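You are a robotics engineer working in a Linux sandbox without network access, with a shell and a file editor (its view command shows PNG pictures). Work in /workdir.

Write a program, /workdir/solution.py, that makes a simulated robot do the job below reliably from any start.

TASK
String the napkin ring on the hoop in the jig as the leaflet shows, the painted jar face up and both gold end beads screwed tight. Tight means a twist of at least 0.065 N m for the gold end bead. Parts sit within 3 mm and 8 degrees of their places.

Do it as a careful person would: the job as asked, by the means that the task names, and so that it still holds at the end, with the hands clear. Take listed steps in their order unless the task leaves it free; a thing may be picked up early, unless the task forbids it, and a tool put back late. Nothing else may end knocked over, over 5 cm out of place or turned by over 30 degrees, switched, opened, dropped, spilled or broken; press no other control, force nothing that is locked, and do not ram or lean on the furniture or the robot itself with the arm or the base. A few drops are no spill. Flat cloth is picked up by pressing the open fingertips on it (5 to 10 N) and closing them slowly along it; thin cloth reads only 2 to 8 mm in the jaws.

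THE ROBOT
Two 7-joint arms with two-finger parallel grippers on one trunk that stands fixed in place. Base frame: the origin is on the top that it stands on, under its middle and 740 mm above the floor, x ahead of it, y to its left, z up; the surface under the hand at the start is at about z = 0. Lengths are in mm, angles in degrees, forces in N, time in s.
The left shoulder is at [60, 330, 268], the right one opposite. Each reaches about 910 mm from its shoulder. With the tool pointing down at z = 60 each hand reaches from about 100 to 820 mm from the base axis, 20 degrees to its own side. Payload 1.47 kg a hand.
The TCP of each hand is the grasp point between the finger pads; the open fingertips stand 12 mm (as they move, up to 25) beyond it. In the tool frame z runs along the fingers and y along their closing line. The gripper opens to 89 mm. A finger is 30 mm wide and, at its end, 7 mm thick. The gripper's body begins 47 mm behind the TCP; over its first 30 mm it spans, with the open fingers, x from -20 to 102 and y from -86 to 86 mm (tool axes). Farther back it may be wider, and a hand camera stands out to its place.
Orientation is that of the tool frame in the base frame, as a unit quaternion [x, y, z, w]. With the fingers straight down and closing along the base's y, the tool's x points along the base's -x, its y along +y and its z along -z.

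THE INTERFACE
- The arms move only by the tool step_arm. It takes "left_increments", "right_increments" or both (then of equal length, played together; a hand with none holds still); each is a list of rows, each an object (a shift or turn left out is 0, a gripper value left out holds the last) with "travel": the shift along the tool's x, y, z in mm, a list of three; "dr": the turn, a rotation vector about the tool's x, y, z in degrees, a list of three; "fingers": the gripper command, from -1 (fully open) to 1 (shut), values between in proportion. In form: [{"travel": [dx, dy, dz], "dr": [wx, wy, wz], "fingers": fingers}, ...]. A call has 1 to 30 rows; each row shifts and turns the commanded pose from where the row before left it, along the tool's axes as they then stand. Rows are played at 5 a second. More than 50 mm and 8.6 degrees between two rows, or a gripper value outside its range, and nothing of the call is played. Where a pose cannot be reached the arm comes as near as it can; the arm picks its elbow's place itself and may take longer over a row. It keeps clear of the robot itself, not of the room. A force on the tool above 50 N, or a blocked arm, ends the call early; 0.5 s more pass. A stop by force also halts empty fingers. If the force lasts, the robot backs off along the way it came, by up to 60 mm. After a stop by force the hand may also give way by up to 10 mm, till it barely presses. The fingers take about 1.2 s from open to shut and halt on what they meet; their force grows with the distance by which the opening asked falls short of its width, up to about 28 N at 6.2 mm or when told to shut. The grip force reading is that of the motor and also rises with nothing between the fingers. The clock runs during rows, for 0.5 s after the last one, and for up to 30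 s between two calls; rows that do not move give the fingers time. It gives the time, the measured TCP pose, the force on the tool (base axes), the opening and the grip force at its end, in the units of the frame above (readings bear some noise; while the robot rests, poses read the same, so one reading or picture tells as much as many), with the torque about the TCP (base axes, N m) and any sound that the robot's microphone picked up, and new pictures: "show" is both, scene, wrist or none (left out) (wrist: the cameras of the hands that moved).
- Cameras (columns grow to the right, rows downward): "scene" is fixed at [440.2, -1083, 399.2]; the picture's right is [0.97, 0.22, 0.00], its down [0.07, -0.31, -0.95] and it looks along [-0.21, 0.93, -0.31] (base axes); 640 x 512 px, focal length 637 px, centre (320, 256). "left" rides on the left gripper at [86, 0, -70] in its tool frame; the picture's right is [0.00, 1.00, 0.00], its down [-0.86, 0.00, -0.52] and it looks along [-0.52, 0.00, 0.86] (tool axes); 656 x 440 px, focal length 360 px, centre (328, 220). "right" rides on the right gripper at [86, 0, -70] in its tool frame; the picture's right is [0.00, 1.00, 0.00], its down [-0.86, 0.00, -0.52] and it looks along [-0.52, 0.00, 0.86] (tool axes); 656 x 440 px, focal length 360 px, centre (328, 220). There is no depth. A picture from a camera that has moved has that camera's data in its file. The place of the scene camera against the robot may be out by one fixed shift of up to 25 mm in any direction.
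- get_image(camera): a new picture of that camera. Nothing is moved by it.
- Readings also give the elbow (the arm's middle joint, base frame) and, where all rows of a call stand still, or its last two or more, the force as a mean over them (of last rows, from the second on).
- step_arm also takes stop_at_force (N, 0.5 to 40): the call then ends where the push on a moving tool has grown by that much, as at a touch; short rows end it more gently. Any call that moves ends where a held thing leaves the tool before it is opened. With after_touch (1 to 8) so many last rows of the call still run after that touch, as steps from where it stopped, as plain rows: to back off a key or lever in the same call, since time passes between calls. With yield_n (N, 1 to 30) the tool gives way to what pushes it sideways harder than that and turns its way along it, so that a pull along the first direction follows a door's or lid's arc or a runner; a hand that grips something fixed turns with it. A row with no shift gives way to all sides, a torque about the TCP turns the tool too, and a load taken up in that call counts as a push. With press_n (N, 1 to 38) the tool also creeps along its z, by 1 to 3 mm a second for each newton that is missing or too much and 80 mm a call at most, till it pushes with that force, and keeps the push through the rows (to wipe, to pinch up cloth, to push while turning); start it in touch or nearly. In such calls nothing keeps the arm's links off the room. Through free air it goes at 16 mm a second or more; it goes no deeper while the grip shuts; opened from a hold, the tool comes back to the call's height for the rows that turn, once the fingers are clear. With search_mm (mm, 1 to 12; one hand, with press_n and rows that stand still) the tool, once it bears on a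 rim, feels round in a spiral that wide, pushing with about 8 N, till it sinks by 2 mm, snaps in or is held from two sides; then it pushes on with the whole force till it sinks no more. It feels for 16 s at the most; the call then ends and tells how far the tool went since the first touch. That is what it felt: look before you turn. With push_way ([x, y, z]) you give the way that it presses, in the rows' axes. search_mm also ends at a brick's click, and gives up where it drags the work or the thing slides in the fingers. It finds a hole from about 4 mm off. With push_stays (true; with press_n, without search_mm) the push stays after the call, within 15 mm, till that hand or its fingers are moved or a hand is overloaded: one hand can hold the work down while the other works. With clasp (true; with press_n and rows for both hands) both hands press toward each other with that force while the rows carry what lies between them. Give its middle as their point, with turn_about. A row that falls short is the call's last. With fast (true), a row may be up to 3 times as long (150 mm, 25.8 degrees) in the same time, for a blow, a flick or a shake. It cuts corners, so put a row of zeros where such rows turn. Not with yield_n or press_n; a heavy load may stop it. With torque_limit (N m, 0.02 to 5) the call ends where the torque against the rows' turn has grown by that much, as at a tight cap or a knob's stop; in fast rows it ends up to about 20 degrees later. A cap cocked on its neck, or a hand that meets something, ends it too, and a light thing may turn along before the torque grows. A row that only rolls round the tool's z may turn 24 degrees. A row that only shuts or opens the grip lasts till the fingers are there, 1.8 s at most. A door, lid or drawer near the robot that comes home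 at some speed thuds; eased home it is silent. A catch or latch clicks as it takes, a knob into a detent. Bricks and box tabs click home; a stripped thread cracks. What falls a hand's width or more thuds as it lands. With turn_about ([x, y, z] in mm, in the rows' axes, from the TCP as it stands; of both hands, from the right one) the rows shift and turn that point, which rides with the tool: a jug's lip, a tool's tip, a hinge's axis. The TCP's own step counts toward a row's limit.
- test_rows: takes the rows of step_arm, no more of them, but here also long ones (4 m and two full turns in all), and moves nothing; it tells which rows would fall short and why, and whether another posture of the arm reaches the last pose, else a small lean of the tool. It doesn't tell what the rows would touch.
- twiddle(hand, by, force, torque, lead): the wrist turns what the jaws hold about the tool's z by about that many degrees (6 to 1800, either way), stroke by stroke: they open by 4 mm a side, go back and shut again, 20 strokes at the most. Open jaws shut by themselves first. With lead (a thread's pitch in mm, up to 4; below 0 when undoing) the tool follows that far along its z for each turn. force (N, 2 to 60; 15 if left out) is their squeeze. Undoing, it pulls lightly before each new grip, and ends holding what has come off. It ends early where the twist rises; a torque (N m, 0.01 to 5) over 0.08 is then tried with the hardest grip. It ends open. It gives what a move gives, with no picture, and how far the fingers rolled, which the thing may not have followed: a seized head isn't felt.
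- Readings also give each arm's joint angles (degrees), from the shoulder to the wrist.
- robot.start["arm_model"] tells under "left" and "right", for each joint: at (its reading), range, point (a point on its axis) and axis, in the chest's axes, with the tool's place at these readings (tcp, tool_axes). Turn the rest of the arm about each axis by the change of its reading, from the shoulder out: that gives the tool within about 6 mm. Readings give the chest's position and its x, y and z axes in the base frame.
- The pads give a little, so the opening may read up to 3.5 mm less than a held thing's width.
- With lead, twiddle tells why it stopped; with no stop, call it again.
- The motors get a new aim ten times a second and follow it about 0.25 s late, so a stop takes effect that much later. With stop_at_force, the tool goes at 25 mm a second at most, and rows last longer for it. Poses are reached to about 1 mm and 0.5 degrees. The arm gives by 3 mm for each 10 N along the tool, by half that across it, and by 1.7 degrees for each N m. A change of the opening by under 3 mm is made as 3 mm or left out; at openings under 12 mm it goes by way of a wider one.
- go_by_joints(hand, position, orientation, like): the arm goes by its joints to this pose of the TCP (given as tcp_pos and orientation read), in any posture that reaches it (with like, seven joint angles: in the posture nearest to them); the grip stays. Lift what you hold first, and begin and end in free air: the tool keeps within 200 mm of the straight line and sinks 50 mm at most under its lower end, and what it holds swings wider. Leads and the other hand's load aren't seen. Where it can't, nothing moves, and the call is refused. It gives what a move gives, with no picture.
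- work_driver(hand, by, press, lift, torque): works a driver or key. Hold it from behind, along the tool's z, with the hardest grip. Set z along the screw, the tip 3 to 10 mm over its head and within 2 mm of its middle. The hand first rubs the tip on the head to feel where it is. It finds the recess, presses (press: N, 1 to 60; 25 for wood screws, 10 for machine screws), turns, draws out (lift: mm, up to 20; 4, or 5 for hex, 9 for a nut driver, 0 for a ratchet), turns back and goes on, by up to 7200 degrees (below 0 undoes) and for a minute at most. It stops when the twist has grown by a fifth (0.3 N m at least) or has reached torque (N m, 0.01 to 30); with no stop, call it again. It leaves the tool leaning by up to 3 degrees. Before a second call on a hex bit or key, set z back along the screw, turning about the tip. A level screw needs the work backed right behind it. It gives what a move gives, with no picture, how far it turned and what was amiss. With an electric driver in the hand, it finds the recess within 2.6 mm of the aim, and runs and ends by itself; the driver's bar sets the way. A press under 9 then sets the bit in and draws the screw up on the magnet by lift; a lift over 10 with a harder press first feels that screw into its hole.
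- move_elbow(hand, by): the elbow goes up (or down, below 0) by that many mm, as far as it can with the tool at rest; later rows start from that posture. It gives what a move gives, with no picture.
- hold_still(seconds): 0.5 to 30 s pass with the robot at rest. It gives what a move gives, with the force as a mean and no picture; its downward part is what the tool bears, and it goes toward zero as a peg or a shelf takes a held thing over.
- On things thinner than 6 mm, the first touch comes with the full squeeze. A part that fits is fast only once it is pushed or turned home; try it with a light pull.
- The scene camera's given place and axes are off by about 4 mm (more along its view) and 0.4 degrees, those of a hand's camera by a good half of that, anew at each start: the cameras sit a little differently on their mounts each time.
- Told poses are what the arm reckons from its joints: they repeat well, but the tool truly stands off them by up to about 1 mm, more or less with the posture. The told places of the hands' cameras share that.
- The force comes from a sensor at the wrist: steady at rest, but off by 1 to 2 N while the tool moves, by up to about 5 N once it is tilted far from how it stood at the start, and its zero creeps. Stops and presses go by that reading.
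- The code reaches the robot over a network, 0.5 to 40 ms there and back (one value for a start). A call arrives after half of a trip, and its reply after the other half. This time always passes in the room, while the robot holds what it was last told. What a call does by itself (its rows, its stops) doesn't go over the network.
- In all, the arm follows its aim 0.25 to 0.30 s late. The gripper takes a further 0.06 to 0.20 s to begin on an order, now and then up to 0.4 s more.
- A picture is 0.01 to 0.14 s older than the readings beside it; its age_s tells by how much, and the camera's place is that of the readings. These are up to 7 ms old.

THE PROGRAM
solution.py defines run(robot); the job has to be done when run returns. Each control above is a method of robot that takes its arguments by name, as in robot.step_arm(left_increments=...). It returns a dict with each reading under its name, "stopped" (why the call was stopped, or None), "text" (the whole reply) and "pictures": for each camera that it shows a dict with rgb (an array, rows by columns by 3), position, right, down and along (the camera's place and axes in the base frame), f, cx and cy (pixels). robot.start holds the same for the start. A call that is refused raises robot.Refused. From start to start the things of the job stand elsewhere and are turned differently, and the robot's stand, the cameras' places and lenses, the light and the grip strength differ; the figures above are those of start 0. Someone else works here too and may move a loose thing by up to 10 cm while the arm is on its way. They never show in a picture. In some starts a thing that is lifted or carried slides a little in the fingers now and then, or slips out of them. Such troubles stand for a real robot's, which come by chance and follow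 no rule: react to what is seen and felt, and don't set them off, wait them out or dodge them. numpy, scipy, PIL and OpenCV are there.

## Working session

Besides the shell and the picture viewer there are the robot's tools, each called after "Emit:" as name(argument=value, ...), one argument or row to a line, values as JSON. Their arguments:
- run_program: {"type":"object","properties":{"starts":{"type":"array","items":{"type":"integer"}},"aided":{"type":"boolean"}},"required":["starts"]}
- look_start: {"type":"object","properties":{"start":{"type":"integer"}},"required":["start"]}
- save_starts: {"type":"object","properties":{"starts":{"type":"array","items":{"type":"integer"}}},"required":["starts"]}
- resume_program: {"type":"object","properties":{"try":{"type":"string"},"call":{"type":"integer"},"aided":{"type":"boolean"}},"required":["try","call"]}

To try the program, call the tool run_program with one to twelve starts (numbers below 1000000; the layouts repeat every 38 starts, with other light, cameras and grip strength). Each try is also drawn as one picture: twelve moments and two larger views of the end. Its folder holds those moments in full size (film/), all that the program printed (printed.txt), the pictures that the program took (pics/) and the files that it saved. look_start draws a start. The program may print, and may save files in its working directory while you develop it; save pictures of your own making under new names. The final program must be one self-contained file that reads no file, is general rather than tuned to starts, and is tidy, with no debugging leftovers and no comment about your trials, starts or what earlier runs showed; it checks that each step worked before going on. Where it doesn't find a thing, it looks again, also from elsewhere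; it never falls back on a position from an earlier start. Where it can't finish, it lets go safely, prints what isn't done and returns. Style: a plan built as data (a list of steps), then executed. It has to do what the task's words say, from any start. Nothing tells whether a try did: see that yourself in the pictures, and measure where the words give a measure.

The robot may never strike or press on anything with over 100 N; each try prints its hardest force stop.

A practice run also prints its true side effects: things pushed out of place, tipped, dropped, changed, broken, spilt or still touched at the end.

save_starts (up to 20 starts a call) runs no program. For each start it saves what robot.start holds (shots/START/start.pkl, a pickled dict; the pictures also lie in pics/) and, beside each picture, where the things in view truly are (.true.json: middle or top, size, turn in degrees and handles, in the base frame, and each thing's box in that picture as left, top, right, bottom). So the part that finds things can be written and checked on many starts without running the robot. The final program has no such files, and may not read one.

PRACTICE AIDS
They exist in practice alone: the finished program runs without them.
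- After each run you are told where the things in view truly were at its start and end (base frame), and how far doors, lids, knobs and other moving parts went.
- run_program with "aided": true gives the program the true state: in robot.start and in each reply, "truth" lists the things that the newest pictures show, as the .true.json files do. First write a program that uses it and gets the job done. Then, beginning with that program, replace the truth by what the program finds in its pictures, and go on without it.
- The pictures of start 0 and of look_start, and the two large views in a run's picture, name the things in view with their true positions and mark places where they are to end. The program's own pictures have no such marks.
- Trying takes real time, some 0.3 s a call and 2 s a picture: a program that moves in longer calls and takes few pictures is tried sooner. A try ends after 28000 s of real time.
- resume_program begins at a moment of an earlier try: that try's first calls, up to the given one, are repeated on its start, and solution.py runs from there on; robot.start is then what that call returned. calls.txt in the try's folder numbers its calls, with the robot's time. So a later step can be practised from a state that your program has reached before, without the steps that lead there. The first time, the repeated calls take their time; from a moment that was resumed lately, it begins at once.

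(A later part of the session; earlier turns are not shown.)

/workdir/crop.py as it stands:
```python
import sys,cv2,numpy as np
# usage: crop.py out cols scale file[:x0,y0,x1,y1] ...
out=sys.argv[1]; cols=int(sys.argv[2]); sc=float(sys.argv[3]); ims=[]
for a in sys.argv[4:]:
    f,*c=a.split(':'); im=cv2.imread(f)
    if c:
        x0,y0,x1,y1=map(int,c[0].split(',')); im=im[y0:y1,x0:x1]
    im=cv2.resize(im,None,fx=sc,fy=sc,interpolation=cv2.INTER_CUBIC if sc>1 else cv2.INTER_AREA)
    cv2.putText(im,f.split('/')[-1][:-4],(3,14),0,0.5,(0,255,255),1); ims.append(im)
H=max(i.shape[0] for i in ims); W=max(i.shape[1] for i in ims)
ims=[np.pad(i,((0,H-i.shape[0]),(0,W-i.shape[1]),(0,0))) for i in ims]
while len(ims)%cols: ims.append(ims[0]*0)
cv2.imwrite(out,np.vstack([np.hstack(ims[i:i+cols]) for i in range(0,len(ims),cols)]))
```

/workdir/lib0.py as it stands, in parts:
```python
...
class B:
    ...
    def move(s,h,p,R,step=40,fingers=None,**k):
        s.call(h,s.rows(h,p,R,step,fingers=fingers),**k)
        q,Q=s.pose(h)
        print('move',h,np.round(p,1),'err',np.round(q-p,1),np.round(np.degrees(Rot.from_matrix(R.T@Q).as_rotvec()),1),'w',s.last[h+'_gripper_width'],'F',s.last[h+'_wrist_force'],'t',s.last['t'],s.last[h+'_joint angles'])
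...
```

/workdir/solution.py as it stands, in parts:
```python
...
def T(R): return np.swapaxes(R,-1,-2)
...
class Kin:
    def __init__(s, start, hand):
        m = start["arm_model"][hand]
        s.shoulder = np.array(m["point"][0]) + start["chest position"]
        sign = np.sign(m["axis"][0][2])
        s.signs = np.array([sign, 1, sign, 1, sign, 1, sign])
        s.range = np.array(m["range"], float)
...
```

View /workdir/v/a.png

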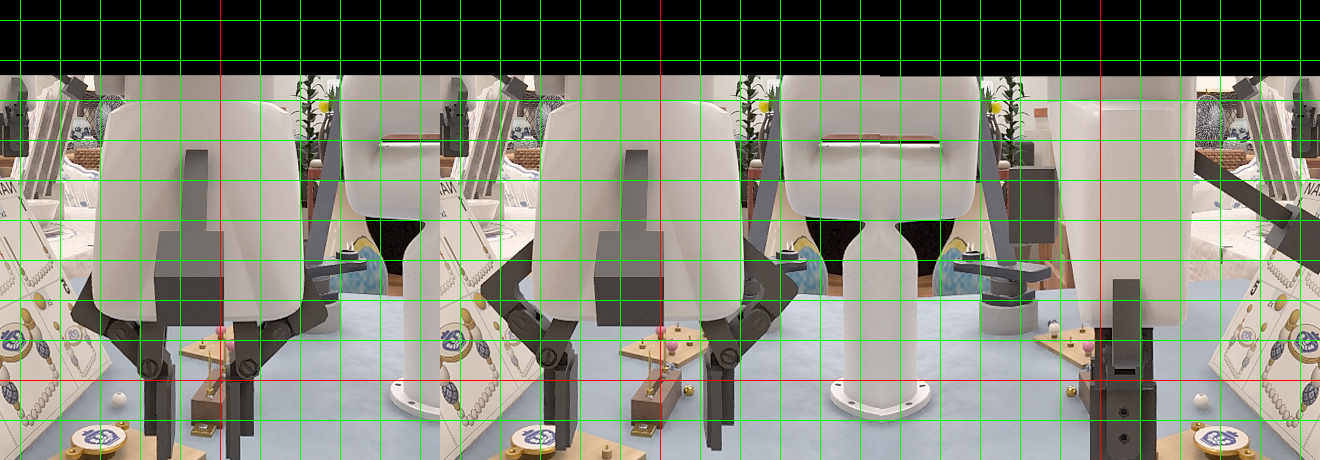

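```bash
cd /workdir; cat > src/a_head.py <<'E'
"""Strings the napkin ring on the hoop in its jig: on each post a blue bead, a white bead,
then the jar medallion over both, then a gold end bead screwed tight on each.

Lengths are in mm, angles in degrees, forces in N, all in the robot's base frame.
"""
import itertools
from dataclasses import dataclass, field

import cv2
import numpy as np
from scipy import ndimage
from scipy.optimize import least_squares
from scipy.spatial.transform import Rotation

E
cat > src/b_geom.py <<'E'

# ---------------------------------------------------------------- geometry

UP = np.array([0.0, 0.0, 1.0])


class Trouble(Exception):
    """A move or a check has failed."""


def turn(axis, degrees):
    """Rotation matrix, or a stack of them, about the x, y or z axis."""
    a = np.radians(np.asarray(degrees, float))
    i, j = {"x": (1, 2), "y": (2, 0), "z": (0, 1)}[axis]
    R = np.tile(np.eye(3), a.shape + (1, 1))
    R[..., i, i] = R[..., j, j] = np.cos(a)
    R[..., j, i] = np.sin(a)
    R[..., i, j] = -np.sin(a)
    return R


def tool_axes(yaw, lean=0.0):
    """Fingers down, the camera looking toward yaw; a positive lean lifts the camera."""
    return turn("z", yaw) @ turn("y", lean) @ np.diag([-1.0, 1.0, -1.0])


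def norm(v):
    return np.linalg.norm(v, axis=-1)


def unit(v):
    return v / np.maximum(norm(v), 1e-9)[..., None]


def wrap(degrees, period=360.0):
    return (degrees + period / 2) % period - period / 2


def heading(v):
    return np.degrees(np.arctan2(v[1], v[0]))


def angle(a, b):
    return np.degrees(np.arccos(np.clip(np.sum(unit(a) * unit(b), -1), -1, 1)))


def grid(*axes):
    """All points of a grid, one a row."""
    return np.stack(np.meshgrid(*axes, indexing="ij"), -1).reshape(-1, len(axes)).astype(float)


def ring(count):
    """Unit vectors round the z axis."""
    return turn("z", np.arange(count) * 360.0 / count)[:, :, 0]


def all_ways(count):
    """Unit vectors spread evenly over the sphere."""
    z = 1 - (2 * np.arange(count) + 1) / count
    return turn("z", np.arange(count) * 137.508)[:, :, 0] * np.sqrt(1 - z * z)[:, None] + np.outer(z, UP)


@dataclass
class Frame:
    """Where a thing stands: a point of it and its turn about the vertical."""
    at: np.ndarray
    yaw: float

    def place(self, local):
        return self.at + np.asarray(local, float) @ turn("z", self.yaw).T

    def local(self, points):
        return (np.asarray(points, float) - self.at) @ turn("z", self.yaw)


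# ---------------------------------------------------------------- the arm's build

UPPER_ARM = np.array([52.5, 0.0, 293.0])
FOREARM = np.array([-77.5, 0.0, 342.5])
WRIST = np.array([-76.0, 0.0, 246.7])
OPEN = 88.8


def tip_reach(opening):
    """How far the fingertips stand beyond the TCP."""
    return float(np.interp(opening, [0, 13, 22, 31, 44, 55, 67, 78, OPEN],
                           [24.3, 25.3, 25.4, 24.9, 23.6, 21.9, 19.5, 16.4, 12.4]))


def hand_boxes(opening):
    """The gripper with its camera as boxes (low corner, high corner) in the tool frame."""
    pad, tip = opening / 2, tip_reach(opening)
    boxes = [((-16, -pad - 46, -70), (16, pad + 46, tip - 56)),
             ((-24, -53, -100), (24, 53, -45)),
             ((-38, -50, -160), (38, 50, -80)),
             ((20, -16, -125), (104, 16, -50))]
    for thick, top, end in ((7, tip - 12, tip), (13.5, tip - 38, tip - 12), (30, tip - 58, tip - 38)):
        boxes += [((-15, pad, top), (15, pad + thick, end)), ((-15, -pad - thick, top), (15, -pad, end))]
    return np.array(boxes, float)


class Kinematics:
    """Forward and inverse kinematics of one arm."""

    def __init__(self, start, side):
        model = start["arm_model"][side]
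        self.shoulder = np.add(model["point"][0], start["chest position"])
        sign = np.sign(model["axis"][0][2])
        self.signs = np.array([sign, 1, sign, 1, sign, 1, sign])
        self.range = np.array(model["range"], float)

    def forward(self, q):
        """TCP, tool axes, elbow and wrist for joint angles q (one set or many)."""
        q = np.asarray(q, float) * self.signs
        upper = turn("z", q[..., 0]) @ turn("y", q[..., 1]) @ turn("z", q[..., 2])
        fore = upper @ turn("y", q[..., 3])
        hand = fore @ turn("z", q[..., 4]) @ turn("y", q[..., 5])
        elbow = self.shoulder + upper @ UPPER_ARM
        wrist = elbow + fore @ FOREARM
        return wrist + hand @ WRIST, hand @ turn("z", q[..., 6] + 180), elbow, wrist

    def inverse(self, p, R):
        """Postures that reach a pose, found in closed form for each of many last joint angles."""
        q7 = np.arange(-165.0, 166.0, 3.0)
        hand = R @ turn("z", -q7 - 180)
        span = p - hand @ WRIST - self.shoulder
        bend = (norm(span) ** 2 - norm(UPPER_ARM) ** 2 - norm(FOREARM) ** 2) / (2 * norm(UPPER_ARM) * norm(FOREARM))
        q7, hand, span, bend = (a[np.abs(bend) < 0.97] for a in (q7, hand, span, bend))
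        q4 = np.degrees(np.arccos(bend)) + angle(UPPER_ARM, FOREARM)
        knee = turn("y", q4)
        line, side = unit(UPPER_ARM + knee @ FOREARM), np.broadcast_to([0.0, 1.0, 0.0], span.shape)
        rest = np.stack([line, np.cross(side, line), side], 1)
        fore = np.einsum("nij,nj->ni", rest, knee[:, :, 2])
        # The elbow swings round the shoulder-wrist line till the forearm is square to the wrist's hinge.
        line, hinge = unit(span), hand[:, :, 1]
        along = np.sum(line * hinge, 1)
        across = hinge - along[:, None] * line
        swing = -fore[:, 0] * along / (fore[:, 1] * np.maximum(norm(across), 1e-9))
        found = []
        for way in (1, -1):
            aside = way * np.sqrt(np.clip(1 - swing ** 2, 0, 1))
            out = swing[:, None] * unit(across) + aside[:, None] * np.cross(line, unit(across))
            upper = np.stack([line, out, np.cross(line, out)], -1) @ rest
            W = np.swapaxes(upper @ knee, 1, 2) @ hand
            q = np.degrees([np.arctan2(upper[:, 1, 2], upper[:, 0, 2]), np.arccos(np.clip(upper[:, 2, 2], -1, 1)),
                            np.arctan2(upper[:, 2, 1], -upper[:, 2, 0]), np.radians(q4),
                            np.arctan2(-W[:, 0, 1], W[:, 1, 1]), np.arctan2(-W[:, 2, 0], W[:, 2, 2]),
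                            np.radians(q7)]).T[np.abs(swing) <= 1]
            found += [q, wrap(q * [1, -1, 1, 1, 1, 1, 1] + [180, 0, 180, 0, 0, 0, 0])]
        q = np.vstack(found) * self.signs
        return q[self.slack(q).min(1) > 4]

    def slack(self, q):
        return np.minimum(q - self.range[:, 0], self.range[:, 1] - q)

    def strain(self, q):
        """How awkward postures are: elbow low, links twisted, joints near their ends."""
        _, _, elbow, wrist = self.forward(q)
        line = unit(wrist - self.shoulder)
        out = elbow - self.shoulder
        out = unit(out - np.sum(out * line, -1)[..., None] * line)
        swing = angle(out, UP - line[..., 2:] * line)
        tight = np.clip(1 - self.slack(q) / [25, 25, 25, 18, 25, 25, 45], 0, 1)
        return (swing / 30) ** 2 + (q[..., 2] / 90) ** 2 + (q[..., 4] / 90) ** 2 + 3 * (tight ** 2).sum(-1)


# ---------------------------------------------------------------- what is in the way

def balls(points, radius):
    points = np.reshape(points, (-1, 3))
    return np.column_stack([points, np.full(len(points), float(radius))])


def block(low, high, radius):
    """Balls that line the inside of a box."""
    low, high = np.add(low, radius), np.subtract(high, radius)
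    points = grid(*[np.linspace(a, b, int(np.ceil((b - a) / (1.2 * radius))) + 1) for a, b in zip(low, high)])
    return points[(np.isclose(points, low) | np.isclose(points, high)).any(1)]


def rod(a, b, radius):
    return balls(np.linspace(a, b, int(norm(np.subtract(b, a)) / radius) + 2), radius)


def trunk():
    """The camera mast between the arms, with its foot and bracket."""
    foot = np.vstack([ring(36) * 44 + z * UP for z in (6, 15, 25, 35)] + [ring(18) * 30 + z * UP for z in (50, 70)])
    return np.vstack([balls(foot, 9), balls(block((-110, -27, 82), (82, 27, 98), 8), 13),
                      rod((0, 0, 98), (-150, 0, 700), 26)])


class Room:
    """Obstacles as balls (x, y, z, radius), by name, above a level that the hand keeps over."""

    def __init__(self):
        self.things = {"trunk": trunk()}
        self.level = 0.0

    def cloud(self, without=()):
        return np.vstack([points for name, points in self.things.items() if name not in without])


def hand_gap(cloud, p, R, boxes, level=0.0):
    """Least distances of the hand at a pose from the obstacles and from the level below."""
    middle, half = boxes.mean(1), (boxes[:, 1] - boxes[:, 0]) / 2
    height = (p[2] + middle @ R[2] - half @ np.abs(R[2])).min() - level
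    local = (cloud[:, :3] - p) @ R
    near = (np.abs(local - [30, 0, -65]) < np.add([120, 135, 135], cloud[:, 3:])).all(1)
    outside = np.maximum(np.abs(local[near, None] - middle) - half, 0)
    gaps = np.sqrt(np.einsum("ijk,ijk->ij", outside, outside).min(1, initial=1e6)) - cloud[near, 3]
    return gaps.min(initial=40.0), height


def link_balls(kinematics, q):
    """Balls along the links, from the shoulder to the gripper's flange."""
    p, R, elbow, wrist = kinematics.forward(q)
    return np.vstack([rod(kinematics.shoulder, elbow, 62), rod(elbow, wrist, 56),
                      rod(p - 250 * R[:, 2], p - 175 * R[:, 2], 48)])


def ball_gap(a, b):
    squares = (a[:, :3] ** 2).sum(1)[:, None] + (b[:, :3] ** 2).sum(1) - 2 * a[:, :3] @ b[:, :3].T
    return (np.sqrt(np.maximum(squares, 0)) - a[:, 3:] - b[:, 3]).min()

E
cat > src/d_arm.py <<'E'

# ---------------------------------------------------------------- moving an arm

class Arm:
    """One arm: free moves by its joints round the obstacles, short moves in straight lines."""

    def __init__(self, robot, side, room):
        self.robot, self.side, self.room = robot, side, room
        self.kinematics = Kinematics(robot.start, side)
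        self.reply = robot.start
        self.aim = self.pose()
        self.load = np.zeros((0, 2, 3))
        self.mount = Mount(robot.start["pictures"][side], *self.pose())
        self.other = None
        self.parked = False

    def read(self, name):
        return np.array(self.reply[f"{self.side}_{name}"], float)

    def pose(self):
        return self.read("tcp_pos"), Rotation.from_quat(self.read("orientation")).as_matrix()

    def joints(self):
        return self.read("joint angles")

    def opening(self):
        return float(self.read("gripper_width"))

    def boxes(self, opening=None):
        return np.vstack([hand_boxes(self.opening() if opening is None else opening), self.load])

    def column(self):
        shoulder = self.kinematics.shoulder
        return np.vstack([rod(shoulder * [1, 1, 0], shoulder - 80 * UP, 54), balls(shoulder, 95),
                          balls(ring(36) * 59 + shoulder * [1, 1, 0] + 4 * UP, 7)])

    def body(self, q):
        """The whole arm in a posture, as an obstacle to the other one."""
        p, R, _, _ = self.kinematics.forward(q)
        hand = balls(p + np.array([[0, 0, -30], [40, 0, -90]]) @ R.T, 85)
        return np.vstack([self.column(), link_balls(self.kinematics, q), hand])

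    def obstacles(self, without=()):
        """What the links and what the hand must keep clear of, with the other arm at its rest."""
        rest = self.other.rest_posture if self.other.rest_posture is not None else self.other.joints()
        cloud = np.vstack([self.room.cloud(without), self.other.body(rest)])
        return cloud, np.vstack([cloud, self.column()])

    def link_gap(self, q, cloud):
        links = link_balls(self.kinematics, q)
        return min(ball_gap(links, cloud), (links[3:, 2] - links[3:, 3]).min())

    def posture(self, p, R, like=None):
        """The easiest posture for a pose that keeps the links clear, and its strain."""
        options = self.kinematics.inverse(p, R)
        if not len(options):
            return None, np.inf
        strain = self.kinematics.strain(options)
        cost = strain if like is None else strain + (norm(options - like) / 40) ** 2
        cloud = self.obstacles()[0]
        for i in np.argsort(cost)[:24]:
            if strain[i] < 9 and self.link_gap(options[i], cloud) > 8:
                return options[i], strain[i]
        return None, np.inf

    def gap(self, q, clouds, boxes):
        p, R, _, _ = self.kinematics.forward(q)
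        return min(*hand_gap(clouds[1], p, R, boxes, self.room.level), self.link_gap(q, clouds[0]) + 6)

    def route(self, goal):
        """Postures that lead to the goal by straight, clear moves of the joints."""
        start, clouds, boxes = self.joints(), self.obstacles(), self.boxes()
        wanted = min(14, self.gap(start, clouds, boxes) - 1.5, self.gap(goal, clouds, boxes) - 1.5)
        known = {}

        def clear(a, b):
            key = a.tobytes() + b.tobytes()
            if key not in known:
                count = int(np.abs(b - a) @ [11, 11, 6, 9, 4, 5, 2] / 12) + 2
                steps = np.linspace(a, b, count)[np.argsort(np.arange(count) * 0.618 % 1)]
                known[key] = all(self.gap(q, clouds, boxes) >= wanted for q in steps)
            return known[key]

        def ways_out(q):
            p, R, _, _ = self.kinematics.forward(q)
            inward = unit((self.kinematics.shoulder - p) * [1, 1, 0])
            stops = [p - 70 * R[:, 2]] + [p + (z - p[2]) * UP + pull * inward
                                          for z, pull in ((160, 0), (250, 0), (360, 0), (360, 100)) if z > p[2]]
            postures = (self.posture(stop, R, like=q)[0] for stop in stops)
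            return [[]] + [[via] for via in postures if via is not None]

        if clear(start, goal):
            return [goal]
        middles = [[]] + [[self.rest_posture]] * (self.rest_posture is not None)
        paths = [[start] + a + b + c + [goal] for a in ways_out(start) for b in middles for c in ways_out(goal)]
        for path in sorted(paths, key=lambda path: np.abs(np.diff(path, axis=0)).sum() + 10 * len(path)):
            if all(clear(a, b) for a, b in zip(path, path[1:])):
                return path[1:]
        raise Trouble("no clear way for the arm")

    def travel(self, goal):
        """Goes to a posture through free air."""
        if goal is not self.rest_posture:
            self.other.park()
        path = self.route(goal)
        self.parked = False
        for q in path:
            p, R, _, _ = self.kinematics.forward(q)
            try:
                self.reply = self.robot.go_by_joints(hand=self.side, position=p.tolist(), like=q.tolist(),
                                                     orientation=Rotation.from_matrix(R).as_quat().tolist())
            except self.robot.Refused as refusal:
                raise Trouble(f"the arm can't go there ({refusal})") from refusal
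            arrived = not self.reply["stopped"] and norm(self.pose()[0] - p) < 4
            self.aim = (p, R) if arrived else self.pose()
            if not arrived:
                raise Trouble(f"the arm was held up ({self.reply['stopped']})")

    def go(self, p, R):
        q, _ = self.posture(p, R)
        if q is None:
            raise Trouble("the pose is out of reach")
        self.travel(q)

    def park(self):
        if self.rest_posture is not None and not self.parked:
            self.travel(self.rest_posture)
            self.parked = True

    rest_posture = None

    def rows(self, stops, pace):
        """Rows that shift the aim through the given points, by at most pace mm a row."""
        (p, R), rows = self.aim, []
        for stop in stops:
            count = int(np.ceil(norm(stop - p) / pace)) or 1
            rows += [{"travel": ((stop - p) @ R / count).tolist()} for _ in range(count)]
            p = stop
        return rows

    def reaches(self, stops):
        reply = self.robot.test_rows(**{f"{self.side}_increments": self.rows(stops, 40)})
        return "fall short" not in reply["text"]

    def step(self, rows, **options):
        self.reply = self.robot.step_arm(**{f"{self.side}_increments": rows}, **options)

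    def shift(self, *stops, pace=20.0, **options):
        """Moves in straight lines without turning; tells whether a touch ended the move."""
        start, R = self.aim
        self.parked = False
        self.step(self.rows(stops, pace), **options)
        touched, end, here = bool(self.reply["stopped"]), stops[-1], self.pose()[0]
        if touched or norm(here - end) > 4:
            way = unit(end - start)
            on_line = start + way * ((here - start) @ way)
            end = on_line if norm(on_line - here) < 2.5 else here
        self.aim = (end, R)
        return touched

    def fingers(self, opening):
        """Sets the opening; zero squeezes what is between the pads."""
        self.step([{"fingers": float(np.clip(1 - 2 * opening / OPEN, -1, 1))}, {}])

    def look(self):
        picture = self.robot.get_image(camera=self.side)["pictures"][self.side]
        return self.mount.view(picture, self.opening())

E
cat > src/c_stub.py <<'E'
class Mount:
    def __init__(s,*a): pass
    def view(s,pic,o): return pic
E
cat > src/z_survey.py <<'E'
import pickle
CAMERA=np.array([86.,0,-70])
def run(robot):
    room=Room(); room.level=285
    L,Rr=Arm(robot,'left',room),Arm(robot,'right',room); L.other,Rr.other=Rr,L
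    log=[]
    for arm in (L,Rr):
        p=arm.aim[0]
        if p[2]<330: arm.shift(np.array([p[0],p[1],330]),pace=30)
    for arm,s in ((L,1),(Rr,-1)):
        q,_=arm.posture(arm.kinematics.shoulder*[1,1,0]+[220,s*250,350],tool_axes(-s*150))
        arm.travel(q); arm.rest_posture=q; arm.parked=True
    for arm,s in ((L,1),(Rr,-1)):
        for (x,y),yaw,lean in (((480,290),-170,31),((720,110),170,31),((470,60),180,25),((320,130),-160,10)):
            R=tool_axes(s*yaw,lean); p=np.array([x,s*y,435.])-R@CAMERA
            arm.go(p,R)
            log.append((arm.side,arm.look(),{k:v for k,v in arm.reply.items() if k not in('pictures','truth')}))
    pickle.dump(log,open('log.pkl','wb'))
E
cat src/a_head.py src/b_geom.py src/c_stub.py src/d_arm.py src/z_survey.py > solution.py
```

```text
(no output)
```

Emit:
run_program(
  starts=[18],
  aided=true,
)

```text
start 18: the program ran to its end; ended at 28 s after 21 calls; force stops 0; side effects: none; picture: runs/009_start18/film.png
truly, at the start (base frame, mm): white bead middle [116.0, -31.0, 22.0], turned -26.0 degrees; blue bead middle [239.0, -120.0, 8.0], turned 72.0 degrees; blue bead middle [73.0, 27.0, 8.0], turned -135.0 degrees; white bead middle [406.0, -143.0, 8.0], turned 10.0 degrees; jar medallion middle [470.0, -252.0, 22.0], turned -27.0 degrees; gold end bead middle [252.0, -192.0, 6.0], turned 62.0 degrees; gold end bead middle [563.0, -320.0, 6.0], turned -128.0 degrees; napkin ring leaflet middle [575.0, -106.0, 133.0], turned -49.0 degrees; medallion board middle [458.0, -276.0, 10.0], turned -27.0 degrees; brass hoop middle [308.0, -209.0, 46.0], turned -45.0 degrees; pink bead middle [206.0, -75.0, 22.0], turned -26.0 degrees; pink bead middle [184.0, -6.0, 22.0], turned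 -26.0 degrees
truly, at the end (base frame, mm): white bead middle [116.0, -31.0, 22.0], turned -26.0 degrees; blue bead middle [239.0, -120.0, 8.0], turned 72.0 degrees; blue bead middle [73.0, 27.0, 8.0], turned -135.0 degrees; white bead middle [406.0, -143.0, 8.0], turned 10.0 degrees; jar medallion middle [470.0, -252.0, 22.0], turned -27.0 degrees; gold end bead middle [252.0, -192.0, 6.0], turned 62.0 degrees; gold end bead middle [563.0, -320.0, 6.0], turned -128.0 degrees; pink bead middle [206.0, -75.0, 22.0], turned -26.0 degrees; brass hoop middle [308.0, -209.0, 46.0], turned -45.0 degrees; pink bead middle [184.0, -6.0, 22.0], turned -26.0 degrees; bead board middle [172.0, -29.0, 12.0], turned -26.0 degrees; napkin ring leaflet middle [575.0, -106.0, 133.0], turned -49.0 degrees; medallion board middle [458.0, -276.0, 10.0], turned -27.0 degrees
```

```bash
cd /workdir; D=$(ls -d runs/* | tail -1); cat $D/calls.txt | tr '\n' ';'; python3 crop.py v/a.png 3 0.75 $(ls $D/pics/*.png | tail -8)
```

```text
1 1.4 s step_arm;2 2.4 s step_arm;3 5.6 s go_by_joints;4 9.7 s go_by_joints;5 11.6 s go_by_joints;6 11.6 s get_image;7 13.5 s go_by_joints;8 13.5 s get_image;9 15.2 s go_by_joints;10 15.2 s get_image;11 16.5 s go_by_joints;12 16.6 s get_image;13 19.5 s go_by_joints;14 21.4 s go_by_joints;15 21.4 s get_image;16 24.0 s go_by_joints;17 24.1 s get_image;18 26.4 s go_by_joints;19 26.4 s get_image;20 27.8 s go_by_joints;21 27.8 s get_image;
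```

View /workdir/v/a.png

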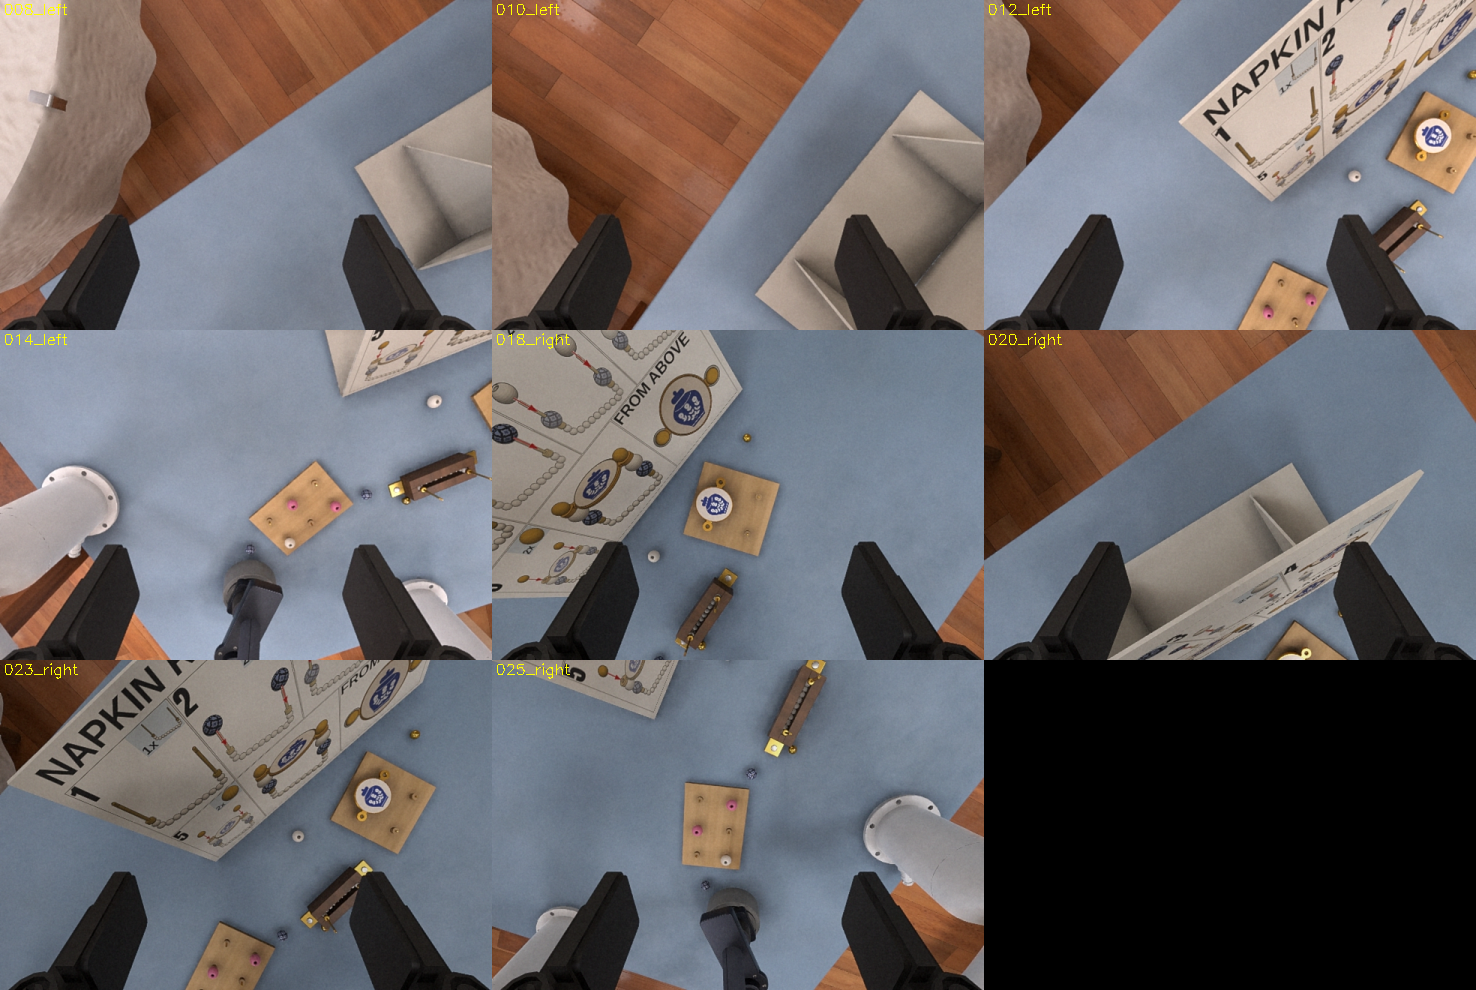

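```bash
cd /workdir; python3 - <<'E'
s=open('src/z_survey.py').read()
s=s.replace("    log=[]\n","    log=[]; truth={}\n    for t in robot.start['truth']: truth[t['name'],tuple(t['centre'])]=t\n")
s=s.replace("            log.append((arm.side,arm.look(),","            r=robot.get_image(camera=arm.side)\n            for t in r['truth']: truth[t['name'],tuple(t['centre'])]=t\n            log.append((arm.side,r['pictures'][arm.side],")
s=s.replace("pickle.dump(log,","pickle.dump((log,list(truth.values()),robot.start),")
open('src/z_survey.py','w').write(s)
E
cat src/a_head.py src/b_geom.py src/c_stub.py src/d_arm.py src/z_survey.py > solution.py; df -h /workdir | tail -1
```

```text
/dev/vda        252G  1.6G   80G   2% /
```

Emit:
run_program(
  starts=[114,115,116,117,118,120,123,125,128,129,130,132],
  aided=true,
)

```text
start 114: the program ran to its end; ended at 26 s after 20 calls; force stops 0; side effects: none; picture: runs/010_start114/film.png
truly, at the start (base frame, mm): white bead middle [50.0, -98.0, 8.0], turned 110.0 degrees; blue bead middle [209.0, -228.0, 8.0], turned -172.0 degrees; blue bead middle [186.0, 23.0, 8.0], turned 86.0 degrees; white bead middle [434.0, -195.0, 8.0], turned 57.0 degrees; jar medallion middle [436.0, -409.0, 22.0], turned -65.0 degrees; gold end bead middle [383.0, -301.0, 6.0], turned -138.0 degrees; gold end bead middle [496.0, -490.0, 7.0], turned -141.0 degrees; napkin ring leaflet middle [578.0, -86.0, 133.0], turned -53.0 degrees; brass hoop middle [308.0, -209.0, 46.0], turned -45.0 degrees; pink bead middle [192.0, -49.0, 22.0], turned -45.0 degrees; pink bead middle [190.0, -121.0, 22.0], turned -45.0 degrees; bead board middle [173.0, -67.0, 12.0], turned -45.0 degrees; medallion board middle [412.0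, -420.0, 10.0], turned -65.0 degrees
truly, at the end (base frame, mm): white bead middle [50.0, -98.0, 8.0], turned 110.0 degrees; blue bead middle [209.0, -228.0, 8.0], turned -172.0 degrees; blue bead middle [186.0, 23.0, 8.0], turned 86.0 degrees; white bead middle [434.0, -195.0, 8.0], turned 57.0 degrees; jar medallion middle [436.0, -409.0, 22.0], turned -65.0 degrees; gold end bead middle [383.0, -301.0, 6.0], turned -138.0 degrees; gold end bead middle [496.0, -490.0, 7.0], turned -141.0 degrees; pink bead middle [190.0, -121.0, 22.0], turned -45.0 degrees; pink bead middle [192.0, -49.0, 22.0], turned -45.0 degrees; brass hoop middle [308.0, -209.0, 46.0], turned -45.0 degrees; bead board middle [173.0, -67.0, 12.0], turned -45.0 degrees; napkin ring leaflet middle [578.0, -86.0, 133.0], turned -53.0 degrees

start 115: the program ran to its end; ended at 27 s after 21 calls; force stops 0; side effects: none; picture: runs/010_start115/film.png
truly, at the start (base frame, mm): white bead middle [682.0, 62.0, 16.0], turned -138.0 degrees; blue bead middle [690.0, 161.0, 8.0], turned 149.0 degrees; blue bead middle [756.0, 9.0, 8.0], turned 79.0 degrees; white bead middle [479.0, 43.0, 8.0], turned -77.0 degrees; jar medallion middle [209.0, 23.0, 22.0], turned 179.0 degrees; gold end bead middle [362.0, 47.0, 6.0], turned 133.0 degrees; gold end bead middle [312.0, 179.0, 6.0], turned 12.0 degrees; napkin ring leaflet middle [515.0, -140.0, 133.0], turned 175.0 degrees; brass hoop middle [435.0, 80.0, 46.0], turned 180.0 degrees; medallion board middle [209.0, 50.0, 10.0], turned 179.0 degrees; pink bead middle [598.0, 99.0, 22.0], turned 175.0 degrees; pink bead middle [644.0, 43.0, 22.0], turned 175.0 degrees
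truly, at the end (base frame, mm): white bead middle [682.0, 62.0, 16.0], turned -138.0 degrees; blue bead middle [690.0, 161.0, 8.0], turned 149.0 degrees; blue bead middle [756.0, 9.0, 8.0], turned 79.0 degrees; white bead middle [479.0, 43.0, 8.0], turned -77.0 degrees; jar medallion middle [209.0, 23.0, 22.0], turned 179.0 degrees; gold end bead middle [362.0, 47.0, 6.0], turned 133.0 degrees; gold end bead middle [312.0, 179.0, 6.0], turned 12.0 degrees; napkin ring leaflet middle [515.0, -140.0, 133.0], turned 175.0 degrees; medallion board middle [209.0, 50.0, 10.0], turned 179.0 degrees; brass hoop middle [435.0, 80.0, 46.0], turned 180.0 degrees

start 116: the program ran to its end; ended at 27 s after 21 calls; force stops 0; side effects: none; picture: runs/010_start116/film.png
truly, at the start (base frame, mm): white bead middle [270.0, -167.0, 22.0], turned 1.0 degrees; blue bead middle [320.0, -166.0, 22.0], turned 1.0 degrees; blue bead middle [206.0, 12.0, 8.0], turned -143.0 degrees; white bead middle [625.0, 52.0, 8.0], turned 1.0 degrees; jar medallion middle [551.0, -150.0, 22.0], turned 13.0 degrees; gold end bead middle [525.0, 13.0, 6.0], turned -111.0 degrees; gold end bead middle [530.0, -244.0, 14.0], turned 129.0 degrees; brass hoop middle [465.0, -80.0, 46.0], turned 0.0 degrees; napkin ring leaflet middle [561.0, 213.0, 133.0], turned 10.0 degrees; pink bead middle [319.0, -114.0, 22.0], turned 1.0 degrees; pink bead middle [370.0, -165.0, 22.0], turned 1.0 degrees; bead board middle [320.0, -140.0, 12.0], turned 1.0 degrees; medallion board middle [558.0, -177.0, 10.0], turned 13.0 degrees
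truly, at the end (base frame, mm): white bead middle [270.0, -167.0, 22.0], turned 1.0 degrees; blue bead middle [320.0, -166.0, 22.0], turned 1.0 degrees; blue bead middle [206.0, 12.0, 8.0], turned -143.0 degrees; white bead middle [625.0, 52.0, 8.0], turned 1.0 degrees; jar medallion middle [551.0, -150.0, 22.0], turned 13.0 degrees; gold end bead middle [525.0, 13.0, 6.0], turned -111.0 degrees; gold end bead middle [530.0, -244.0, 14.0], turned 129.0 degrees; pink bead middle [319.0, -114.0, 22.0], turned 1.0 degrees; pink bead middle [370.0, -165.0, 22.0], turned 1.0 degrees; bead board middle [320.0, -140.0, 12.0], turned 1.0 degrees; brass hoop middle [465.0, -80.0, 46.0], turned 0.0 degrees

start 117: the program ran to its end; ended at 26 s after 21 calls; force stops 0; side effects: none; picture: runs/010_start117/film.png
truly, at the start (base frame, mm): white bead middle [727.0, 196.0, 8.0], turned 91.0 degrees; blue bead middle [611.0, 155.0, 16.0], turned -79.0 degrees; blue bead middle [786.0, -25.0, 8.0], turned -137.0 degrees; white bead middle [588.0, 3.0, 8.0], turned 148.0 degrees; jar medallion middle [398.0, 38.0, 22.0], turned -180.0 degrees; gold end bead middle [399.0, 162.0, 6.0], turned 0.0 degrees; gold end bead middle [330.0, 4.0, 6.0], turned 62.0 degrees; napkin ring leaflet middle [518.0, -188.0, 133.0], turned 162.0 degrees; pink bead middle [578.0, 188.0, 22.0], turned -154.0 degrees; medallion board middle [398.0, 65.0, 10.0], turned -180.0 degrees; brass hoop middle [535.0, 80.0, 46.0], turned 180.0 degrees; pink bead middle [645.0, 164.0, 22.0], turned -154.0 degrees; bead board middle [634.0, 187.0, 12.0], turned -154.0 degrees
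truly, at the end (base frame, mm): white bead middle [727.0, 196.0, 8.0], turned 91.0 degrees; blue bead middle [611.0, 155.0, 16.0], turned -79.0 degrees; blue bead middle [786.0, -25.0, 8.0], turned -137.0 degrees; white bead middle [588.0, 3.0, 8.0], turned 148.0 degrees; jar medallion middle [398.0, 38.0, 22.0], turned -180.0 degrees; gold end bead middle [399.0, 162.0, 6.0], turned 0.0 degrees; gold end bead middle [330.0, 4.0, 6.0], turned 62.0 degrees; napkin ring leaflet middle [518.0, -188.0, 133.0], turned 162.0 degrees; medallion board middle [398.0, 65.0, 10.0], turned -180.0 degrees

start 118: the program ran to its end; ended at 26 s after 21 calls; force stops 0; side effects: none; picture: runs/010_start118/film.png
truly, at the start (base frame, mm): white bead middle [244.0, 303.0, 22.0], turned -76.0 degrees; blue bead middle [256.0, 255.0, 22.0], turned -76.0 degrees; blue bead middle [294.0, 316.0, 22.0], turned -76.0 degrees; white bead middle [345.0, 208.0, 16.0], turned 66.0 degrees; jar medallion middle [135.0, -141.0, 22.0], turned -53.0 degrees; gold end bead middle [188.0, 34.0, 6.0], turned -131.0 degrees; gold end bead middle [321.0, -61.0, 6.0], turned -154.0 degrees; napkin ring leaflet middle [512.0, 69.0, 133.0], turned -88.0 degrees; pink bead middle [307.0, 268.0, 22.0], turned -76.0 degrees; bead board middle [281.0, 261.0, 12.0], turned -76.0 degrees; pink bead middle [269.0, 207.0, 22.0], turned -76.0 degrees; brass hoop middle [220.0, 35.0, 46.0], turned -90.0 degrees
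truly, at the end (base frame, mm): white bead middle [244.0, 303.0, 22.0], turned -76.0 degrees; blue bead middle [256.0, 255.0, 22.0], turned -76.0 degrees; blue bead middle [294.0, 316.0, 22.0], turned -76.0 degrees; white bead middle [345.0, 208.0, 16.0], turned 66.0 degrees; jar medallion middle [135.0, -141.0, 22.0], turned -53.0 degrees; gold end bead middle [188.0, 34.0, 6.0], turned -131.0 degrees; gold end bead middle [321.0, -61.0, 6.0], turned -154.0 degrees; brass hoop middle [220.0, 35.0, 46.0], turned -90.0 degrees; medallion board middle [113.0, -157.0, 10.0], turned -53.0 degrees; napkin ring leaflet middle [512.0, 69.0, 133.0], turned -88.0 degrees

start 120: the program ran to its end; ended at 25 s after 21 calls; force stops 0; side effects: none; picture: runs/010_start120/film.png
truly, at the start (base frame, mm): white bead middle [702.0, 198.0, 22.0], turned 169.0 degrees; blue bead middle [653.0, 207.0, 22.0], turned 169.0 degrees; blue bead middle [708.0, 125.0, 16.0], turned -12.0 degrees; white bead middle [449.0, 125.0, 8.0], turned 7.0 degrees; jar medallion middle [357.0, 108.0, 22.0], turned -173.0 degrees; gold end bead middle [571.0, 40.0, 6.0], turned 27.0 degrees; gold end bead middle [260.0, 84.0, 6.0], turned 149.0 degrees; napkin ring leaflet middle [595.0, -182.0, 133.0], turned 167.0 degrees; pink bead middle [603.0, 217.0, 22.0], turned 169.0 degrees; medallion board middle [354.0, 135.0, 10.0], turned -173.0 degrees; brass hoop middle [535.0, 80.0, 46.0], turned 180.0 degrees; pink bead middle [643.0, 156.0, 22.0], turned 169.0 degrees; bead board middle [648.0, 182.0, 12.0], turned 169.0 degrees
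truly, at the end (base frame, mm): white bead middle [702.0, 198.0, 22.0], turned 169.0 degrees; blue bead middle [653.0, 207.0, 22.0], turned 169.0 degrees; blue bead middle [708.0, 125.0, 16.0], turned -12.0 degrees; white bead middle [449.0, 125.0, 8.0], turned 7.0 degrees; jar medallion middle [357.0, 108.0, 22.0], turned -173.0 degrees; gold end bead middle [571.0, 40.0, 6.0], turned 27.0 degrees; gold end bead middle [260.0, 84.0, 6.0], turned 149.0 degrees; medallion board middle [354.0, 135.0, 10.0], turned -173.0 degrees; napkin ring leaflet middle [595.0, -182.0, 133.0], turned 167.0 degrees

start 123: the program ran to its end; ended at 24 s after 20 calls; force stops 0; side effects: none; picture: runs/010_start123/film.png
truly, at the start (base frame, mm): white bead middle [237.0, -95.0, 22.0], turned 4.0 degrees; blue bead middle [310.0, -171.0, 8.0], turned -61.0 degrees; blue bead middle [207.0, 1.0, 8.0], turned -123.0 degrees; white bead middle [448.0, -25.0, 8.0], turned 35.0 degrees; jar medallion middle [695.0, -58.0, 22.0], turned -7.0 degrees; gold end bead middle [557.0, 23.0, 6.0], turned -110.0 degrees; gold end bead middle [578.0, 55.0, 6.0], turned -81.0 degrees; pink bead middle [337.0, -89.0, 22.0], turned 4.0 degrees; brass hoop middle [465.0, -80.0, 46.0], turned 0.0 degrees; napkin ring leaflet middle [558.0, 189.0, 133.0], turned 1.0 degrees; pink bead middle [283.0, -40.0, 22.0], turned 4.0 degrees; bead board middle [285.0, -66.0, 12.0], turned 4.0 degrees; medallion board middle [692.0, -84.0, 10.0], turned -7.0 degrees
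truly, at the end (base frame, mm): white bead middle [237.0, -95.0, 22.0], turned 4.0 degrees; blue bead middle [310.0, -171.0, 8.0], turned -61.0 degrees; blue bead middle [207.0, 1.0, 8.0], turned -123.0 degrees; white bead middle [448.0, -25.0, 8.0], turned 35.0 degrees; jar medallion middle [695.0, -58.0, 22.0], turned -7.0 degrees; gold end bead middle [557.0, 23.0, 6.0], turned -110.0 degrees; gold end bead middle [578.0, 55.0, 6.0], turned -81.0 degrees; pink bead middle [283.0, -40.0, 22.0], turned 4.0 degrees; pink bead middle [337.0, -89.0, 22.0], turned 4.0 degrees; bead board middle [285.0, -66.0, 12.0], turned 4.0 degrees; brass hoop middle [465.0, -80.0, 46.0], turned 0.0 degrees

start 125: the program ran to its end; ended at 25 s after 21 calls; force stops 0; side effects: none; picture: runs/010_start125/film.png
truly, at the start (base frame, mm): white bead middle [108.0, -164.0, 16.0], turned 59.0 degrees; blue bead middle [32.0, -203.0, 8.0], turned -57.0 degrees; blue bead middle [87.0, 4.0, 8.0], turned -74.0 degrees; white bead middle [194.0, -166.0, 22.0], turned -34.0 degrees; jar medallion middle [405.0, -373.0, 22.0], turned -63.0 degrees; gold end bead middle [249.0, -447.0, 6.0], turned 87.0 degrees; gold end bead middle [284.0, -406.0, 6.0], turned -47.0 degrees; napkin ring leaflet middle [439.0, -65.0, 133.0], turned -28.0 degrees; brass hoop middle [237.0, -279.0, 46.0], turned -45.0 degrees; pink bead middle [152.0, -138.0, 22.0], turned -34.0 degrees; pink bead middle [164.0, -209.0, 22.0], turned -34.0 degrees; medallion board middle [380.0, -385.0, 10.0], turned -63.0 degrees; bead board middle [138.0, -160.0, 12.0], turned -34.0 degrees
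truly, at the end (base frame, mm): white bead middle [108.0, -164.0, 16.0], turned 59.0 degrees; blue bead middle [32.0, -203.0, 8.0], turned -57.0 degrees; blue bead middle [87.0, 4.0, 8.0], turned -74.0 degrees; white bead middle [194.0, -166.0, 22.0], turned -34.0 degrees; jar medallion middle [405.0, -373.0, 22.0], turned -63.0 degrees; gold end bead middle [249.0, -447.0, 6.0], turned 87.0 degrees; gold end bead middle [284.0, -406.0, 6.0], turned -47.0 degrees; napkin ring leaflet middle [439.0, -65.0, 133.0], turned -28.0 degrees; pink bead middle [152.0, -138.0, 22.0], turned -34.0 degrees; pink bead middle [164.0, -209.0, 22.0], turned -34.0 degrees; bead board middle [138.0, -160.0, 12.0], turned -34.0 degrees; brass hoop middle [237.0, -279.0, 46.0], turned -45.0 degrees

start 128: the program ran to its end; ended at 27 s after 21 calls; force stops 0; side effects: none; picture: runs/010_start128/film.png
truly, at the start (base frame, mm): white bead middle [292.0, -181.0, 22.0], turned -24.0 degrees; blue bead middle [329.0, -215.0, 16.0], turned 68.0 degrees; blue bead middle [196.0, 14.0, 8.0], turned 165.0 degrees; white bead middle [375.0, -27.0, 8.0], turned 38.0 degrees; jar medallion middle [595.0, -59.0, 22.0], turned 7.0 degrees; gold end bead middle [491.0, -22.0, 6.0], turned 66.0 degrees; gold end bead middle [655.0, -175.0, 7.0], turned 129.0 degrees; pink bead middle [384.0, -222.0, 22.0], turned -24.0 degrees; pink bead middle [359.0, -154.0, 22.0], turned -24.0 degrees; bead board middle [349.0, -178.0, 12.0], turned -24.0 degrees; napkin ring leaflet middle [582.0, 162.0, 133.0], turned -7.0 degrees; brass hoop middle [465.0, -80.0, 46.0], turned 0.0 degrees; medallion board middle [599.0, -85.0, 10.0], turned 7.0 degrees
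truly, at the end (base frame, mm): white bead middle [292.0, -181.0, 22.0], turned -24.0 degrees; blue bead middle [329.0, -215.0, 16.0], turned 68.0 degrees; blue bead middle [196.0, 14.0, 8.0], turned 165.0 degrees; white bead middle [375.0, -27.0, 8.0], turned 38.0 degrees; jar medallion middle [595.0, -59.0, 22.0], turned 7.0 degrees; gold end bead middle [491.0, -22.0, 6.0], turned 66.0 degrees; gold end bead middle [655.0, -175.0, 7.0], turned 129.0 degrees; pink bead middle [359.0, -154.0, 22.0], turned -24.0 degrees; bead board middle [349.0, -178.0, 12.0], turned -24.0 degrees; pink bead middle [384.0, -222.0, 22.0], turned -24.0 degrees; brass hoop middle [465.0, -80.0, 46.0], turned 0.0 degrees

start 129: the program ran to its end; ended at 26 s after 19 calls; force stops 0; side effects: none; picture: runs/010_start129/film.png
truly, at the start (base frame, mm): white bead middle [688.0, 147.0, 8.0], turned 131.0 degrees; blue bead middle [707.0, 72.0, 16.0], turned -4.0 degrees; blue bead middle [817.0, -15.0, 8.0], turned -177.0 degrees; white bead middle [524.0, 18.0, 8.0], turned -18.0 degrees; jar medallion middle [329.0, 143.0, 22.0], turned 173.0 degrees; gold end bead middle [437.0, 82.0, 6.0], turned -113.0 degrees; gold end bead middle [288.0, -39.0, 6.0], turned 163.0 degrees; medallion board middle [332.0, 170.0, 10.0], turned 173.0 degrees; brass hoop middle [535.0, 80.0, 46.0], turned 180.0 degrees; napkin ring leaflet middle [672.0, -151.0, 133.0], turned 180.0 degrees; pink bead middle [646.0, 89.0, 22.0], turned 178.0 degrees
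truly, at the end (base frame, mm): white bead middle [688.0, 147.0, 8.0], turned 131.0 degrees; blue bead middle [707.0, 72.0, 16.0], turned -4.0 degrees; blue bead middle [817.0, -15.0, 8.0], turned -177.0 degrees; white bead middle [524.0, 18.0, 8.0], turned -18.0 degrees; jar medallion middle [329.0, 143.0, 22.0], turned 173.0 degrees; gold end bead middle [437.0, 82.0, 6.0], turned -113.0 degrees; gold end bead middle [288.0, -39.0, 6.0], turned 163.0 degrees; medallion board middle [332.0, 170.0, 10.0], turned 173.0 degrees

start 130: the program ran to its end; ended at 27 s after 20 calls; force stops 0; side effects: none; picture: runs/010_start130/film.png
truly, at the start (base frame, mm): white bead middle [477.0, 425.0, 8.0], turned 31.0 degrees; blue bead middle [348.0, 426.0, 22.0], turned -149.0 degrees; blue bead middle [507.0, 316.0, 8.0], turned 43.0 degrees; white bead middle [380.0, 248.0, 8.0], turned 84.0 degrees; jar medallion middle [128.0, 100.0, 22.0], turned -158.0 degrees; gold end bead middle [325.0, 287.0, 6.0], turned 26.0 degrees; gold end bead middle [191.0, 317.0, 6.0], turned 137.0 degrees; napkin ring leaflet middle [497.0, 69.0, 133.0], turned -133.0 degrees; pink bead middle [374.0, 381.0, 22.0], turned -149.0 degrees; pink bead middle [305.0, 401.0, 22.0], turned -149.0 degrees; bead board middle [361.0, 404.0, 12.0], turned -149.0 degrees; brass hoop middle [251.0, 223.0, 46.0], turned -135.0 degrees; medallion board middle [118.0, 125.0, 10.0], turned -158.0 degrees
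truly, at the end (base frame, mm): white bead middle [477.0, 425.0, 8.0], turned 31.0 degrees; blue bead middle [348.0, 426.0, 22.0], turned -149.0 degrees; blue bead middle [507.0, 316.0, 8.0], turned 43.0 degrees; white bead middle [380.0, 248.0, 8.0], turned 84.0 degrees; jar medallion middle [128.0, 100.0, 22.0], turned -158.0 degrees; gold end bead middle [325.0, 287.0, 6.0], turned 26.0 degrees; gold end bead middle [191.0, 317.0, 6.0], turned 137.0 degrees; pink bead middle [305.0, 401.0, 22.0], turned -149.0 degrees; pink bead middle [374.0, 381.0, 22.0], turned -149.0 degrees; bead board middle [361.0, 404.0, 12.0], turned -149.0 degrees; napkin ring leaflet middle [497.0, 69.0, 133.0], turned -133.0 degrees; medallion board middle [118.0, 125.0, 10.0], turned -158.0 degrees

start 132: the program ran to its end; ended at 26 s after 21 calls; force stops 0; side effects: none; picture: runs/010_start132/film.png
truly, at the start (base frame, mm): white bead middle [116.0, -31.0, 22.0], turned -26.0 degrees; blue bead middle [239.0, -120.0, 8.0], turned 72.0 degrees; blue bead middle [73.0, 27.0, 8.0], turned -135.0 degrees; white bead middle [406.0, -143.0, 8.0], turned 10.0 degrees; jar medallion middle [470.0, -252.0, 22.0], turned -27.0 degrees; gold end bead middle [252.0, -192.0, 6.0], turned 62.0 degrees; gold end bead middle [563.0, -320.0, 6.0], turned -128.0 degrees; napkin ring leaflet middle [575.0, -106.0, 133.0], turned -49.0 degrees; brass hoop middle [308.0, -209.0, 46.0], turned -45.0 degrees; pink bead middle [206.0, -75.0, 22.0], turned -26.0 degrees; medallion board middle [458.0, -276.0, 10.0], turned -27.0 degrees; pink bead middle [184.0, -6.0, 22.0], turned -26.0 degrees; bead board middle [172.0, -29.0, 12.0], turned -26.0 degrees
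truly, at the end (base frame, mm): white bead middle [116.0, -31.0, 22.0], turned -26.0 degrees; blue bead middle [239.0, -120.0, 8.0], turned 72.0 degrees; blue bead middle [73.0, 27.0, 8.0], turned -135.0 degrees; white bead middle [406.0, -143.0, 8.0], turned 10.0 degrees; jar medallion middle [470.0, -252.0, 22.0], turned -27.0 degrees; gold end bead middle [252.0, -192.0, 6.0], turned 62.0 degrees; gold end bead middle [563.0, -320.0, 6.0], turned -128.0 degrees; pink bead middle [206.0, -75.0, 22.0], turned -26.0 degrees; brass hoop middle [308.0, -209.0, 46.0], turned -45.0 degrees; pink bead middle [184.0, -6.0, 22.0], turned -26.0 degrees; bead board middle [172.0, -29.0, 12.0], turned -26.0 degrees; napkin ring leaflet middle [575.0, -106.0, 133.0], turned -49.0 degrees; medallion board middle [458.0, -276.0, 10.0], turned -27.0 degrees
```

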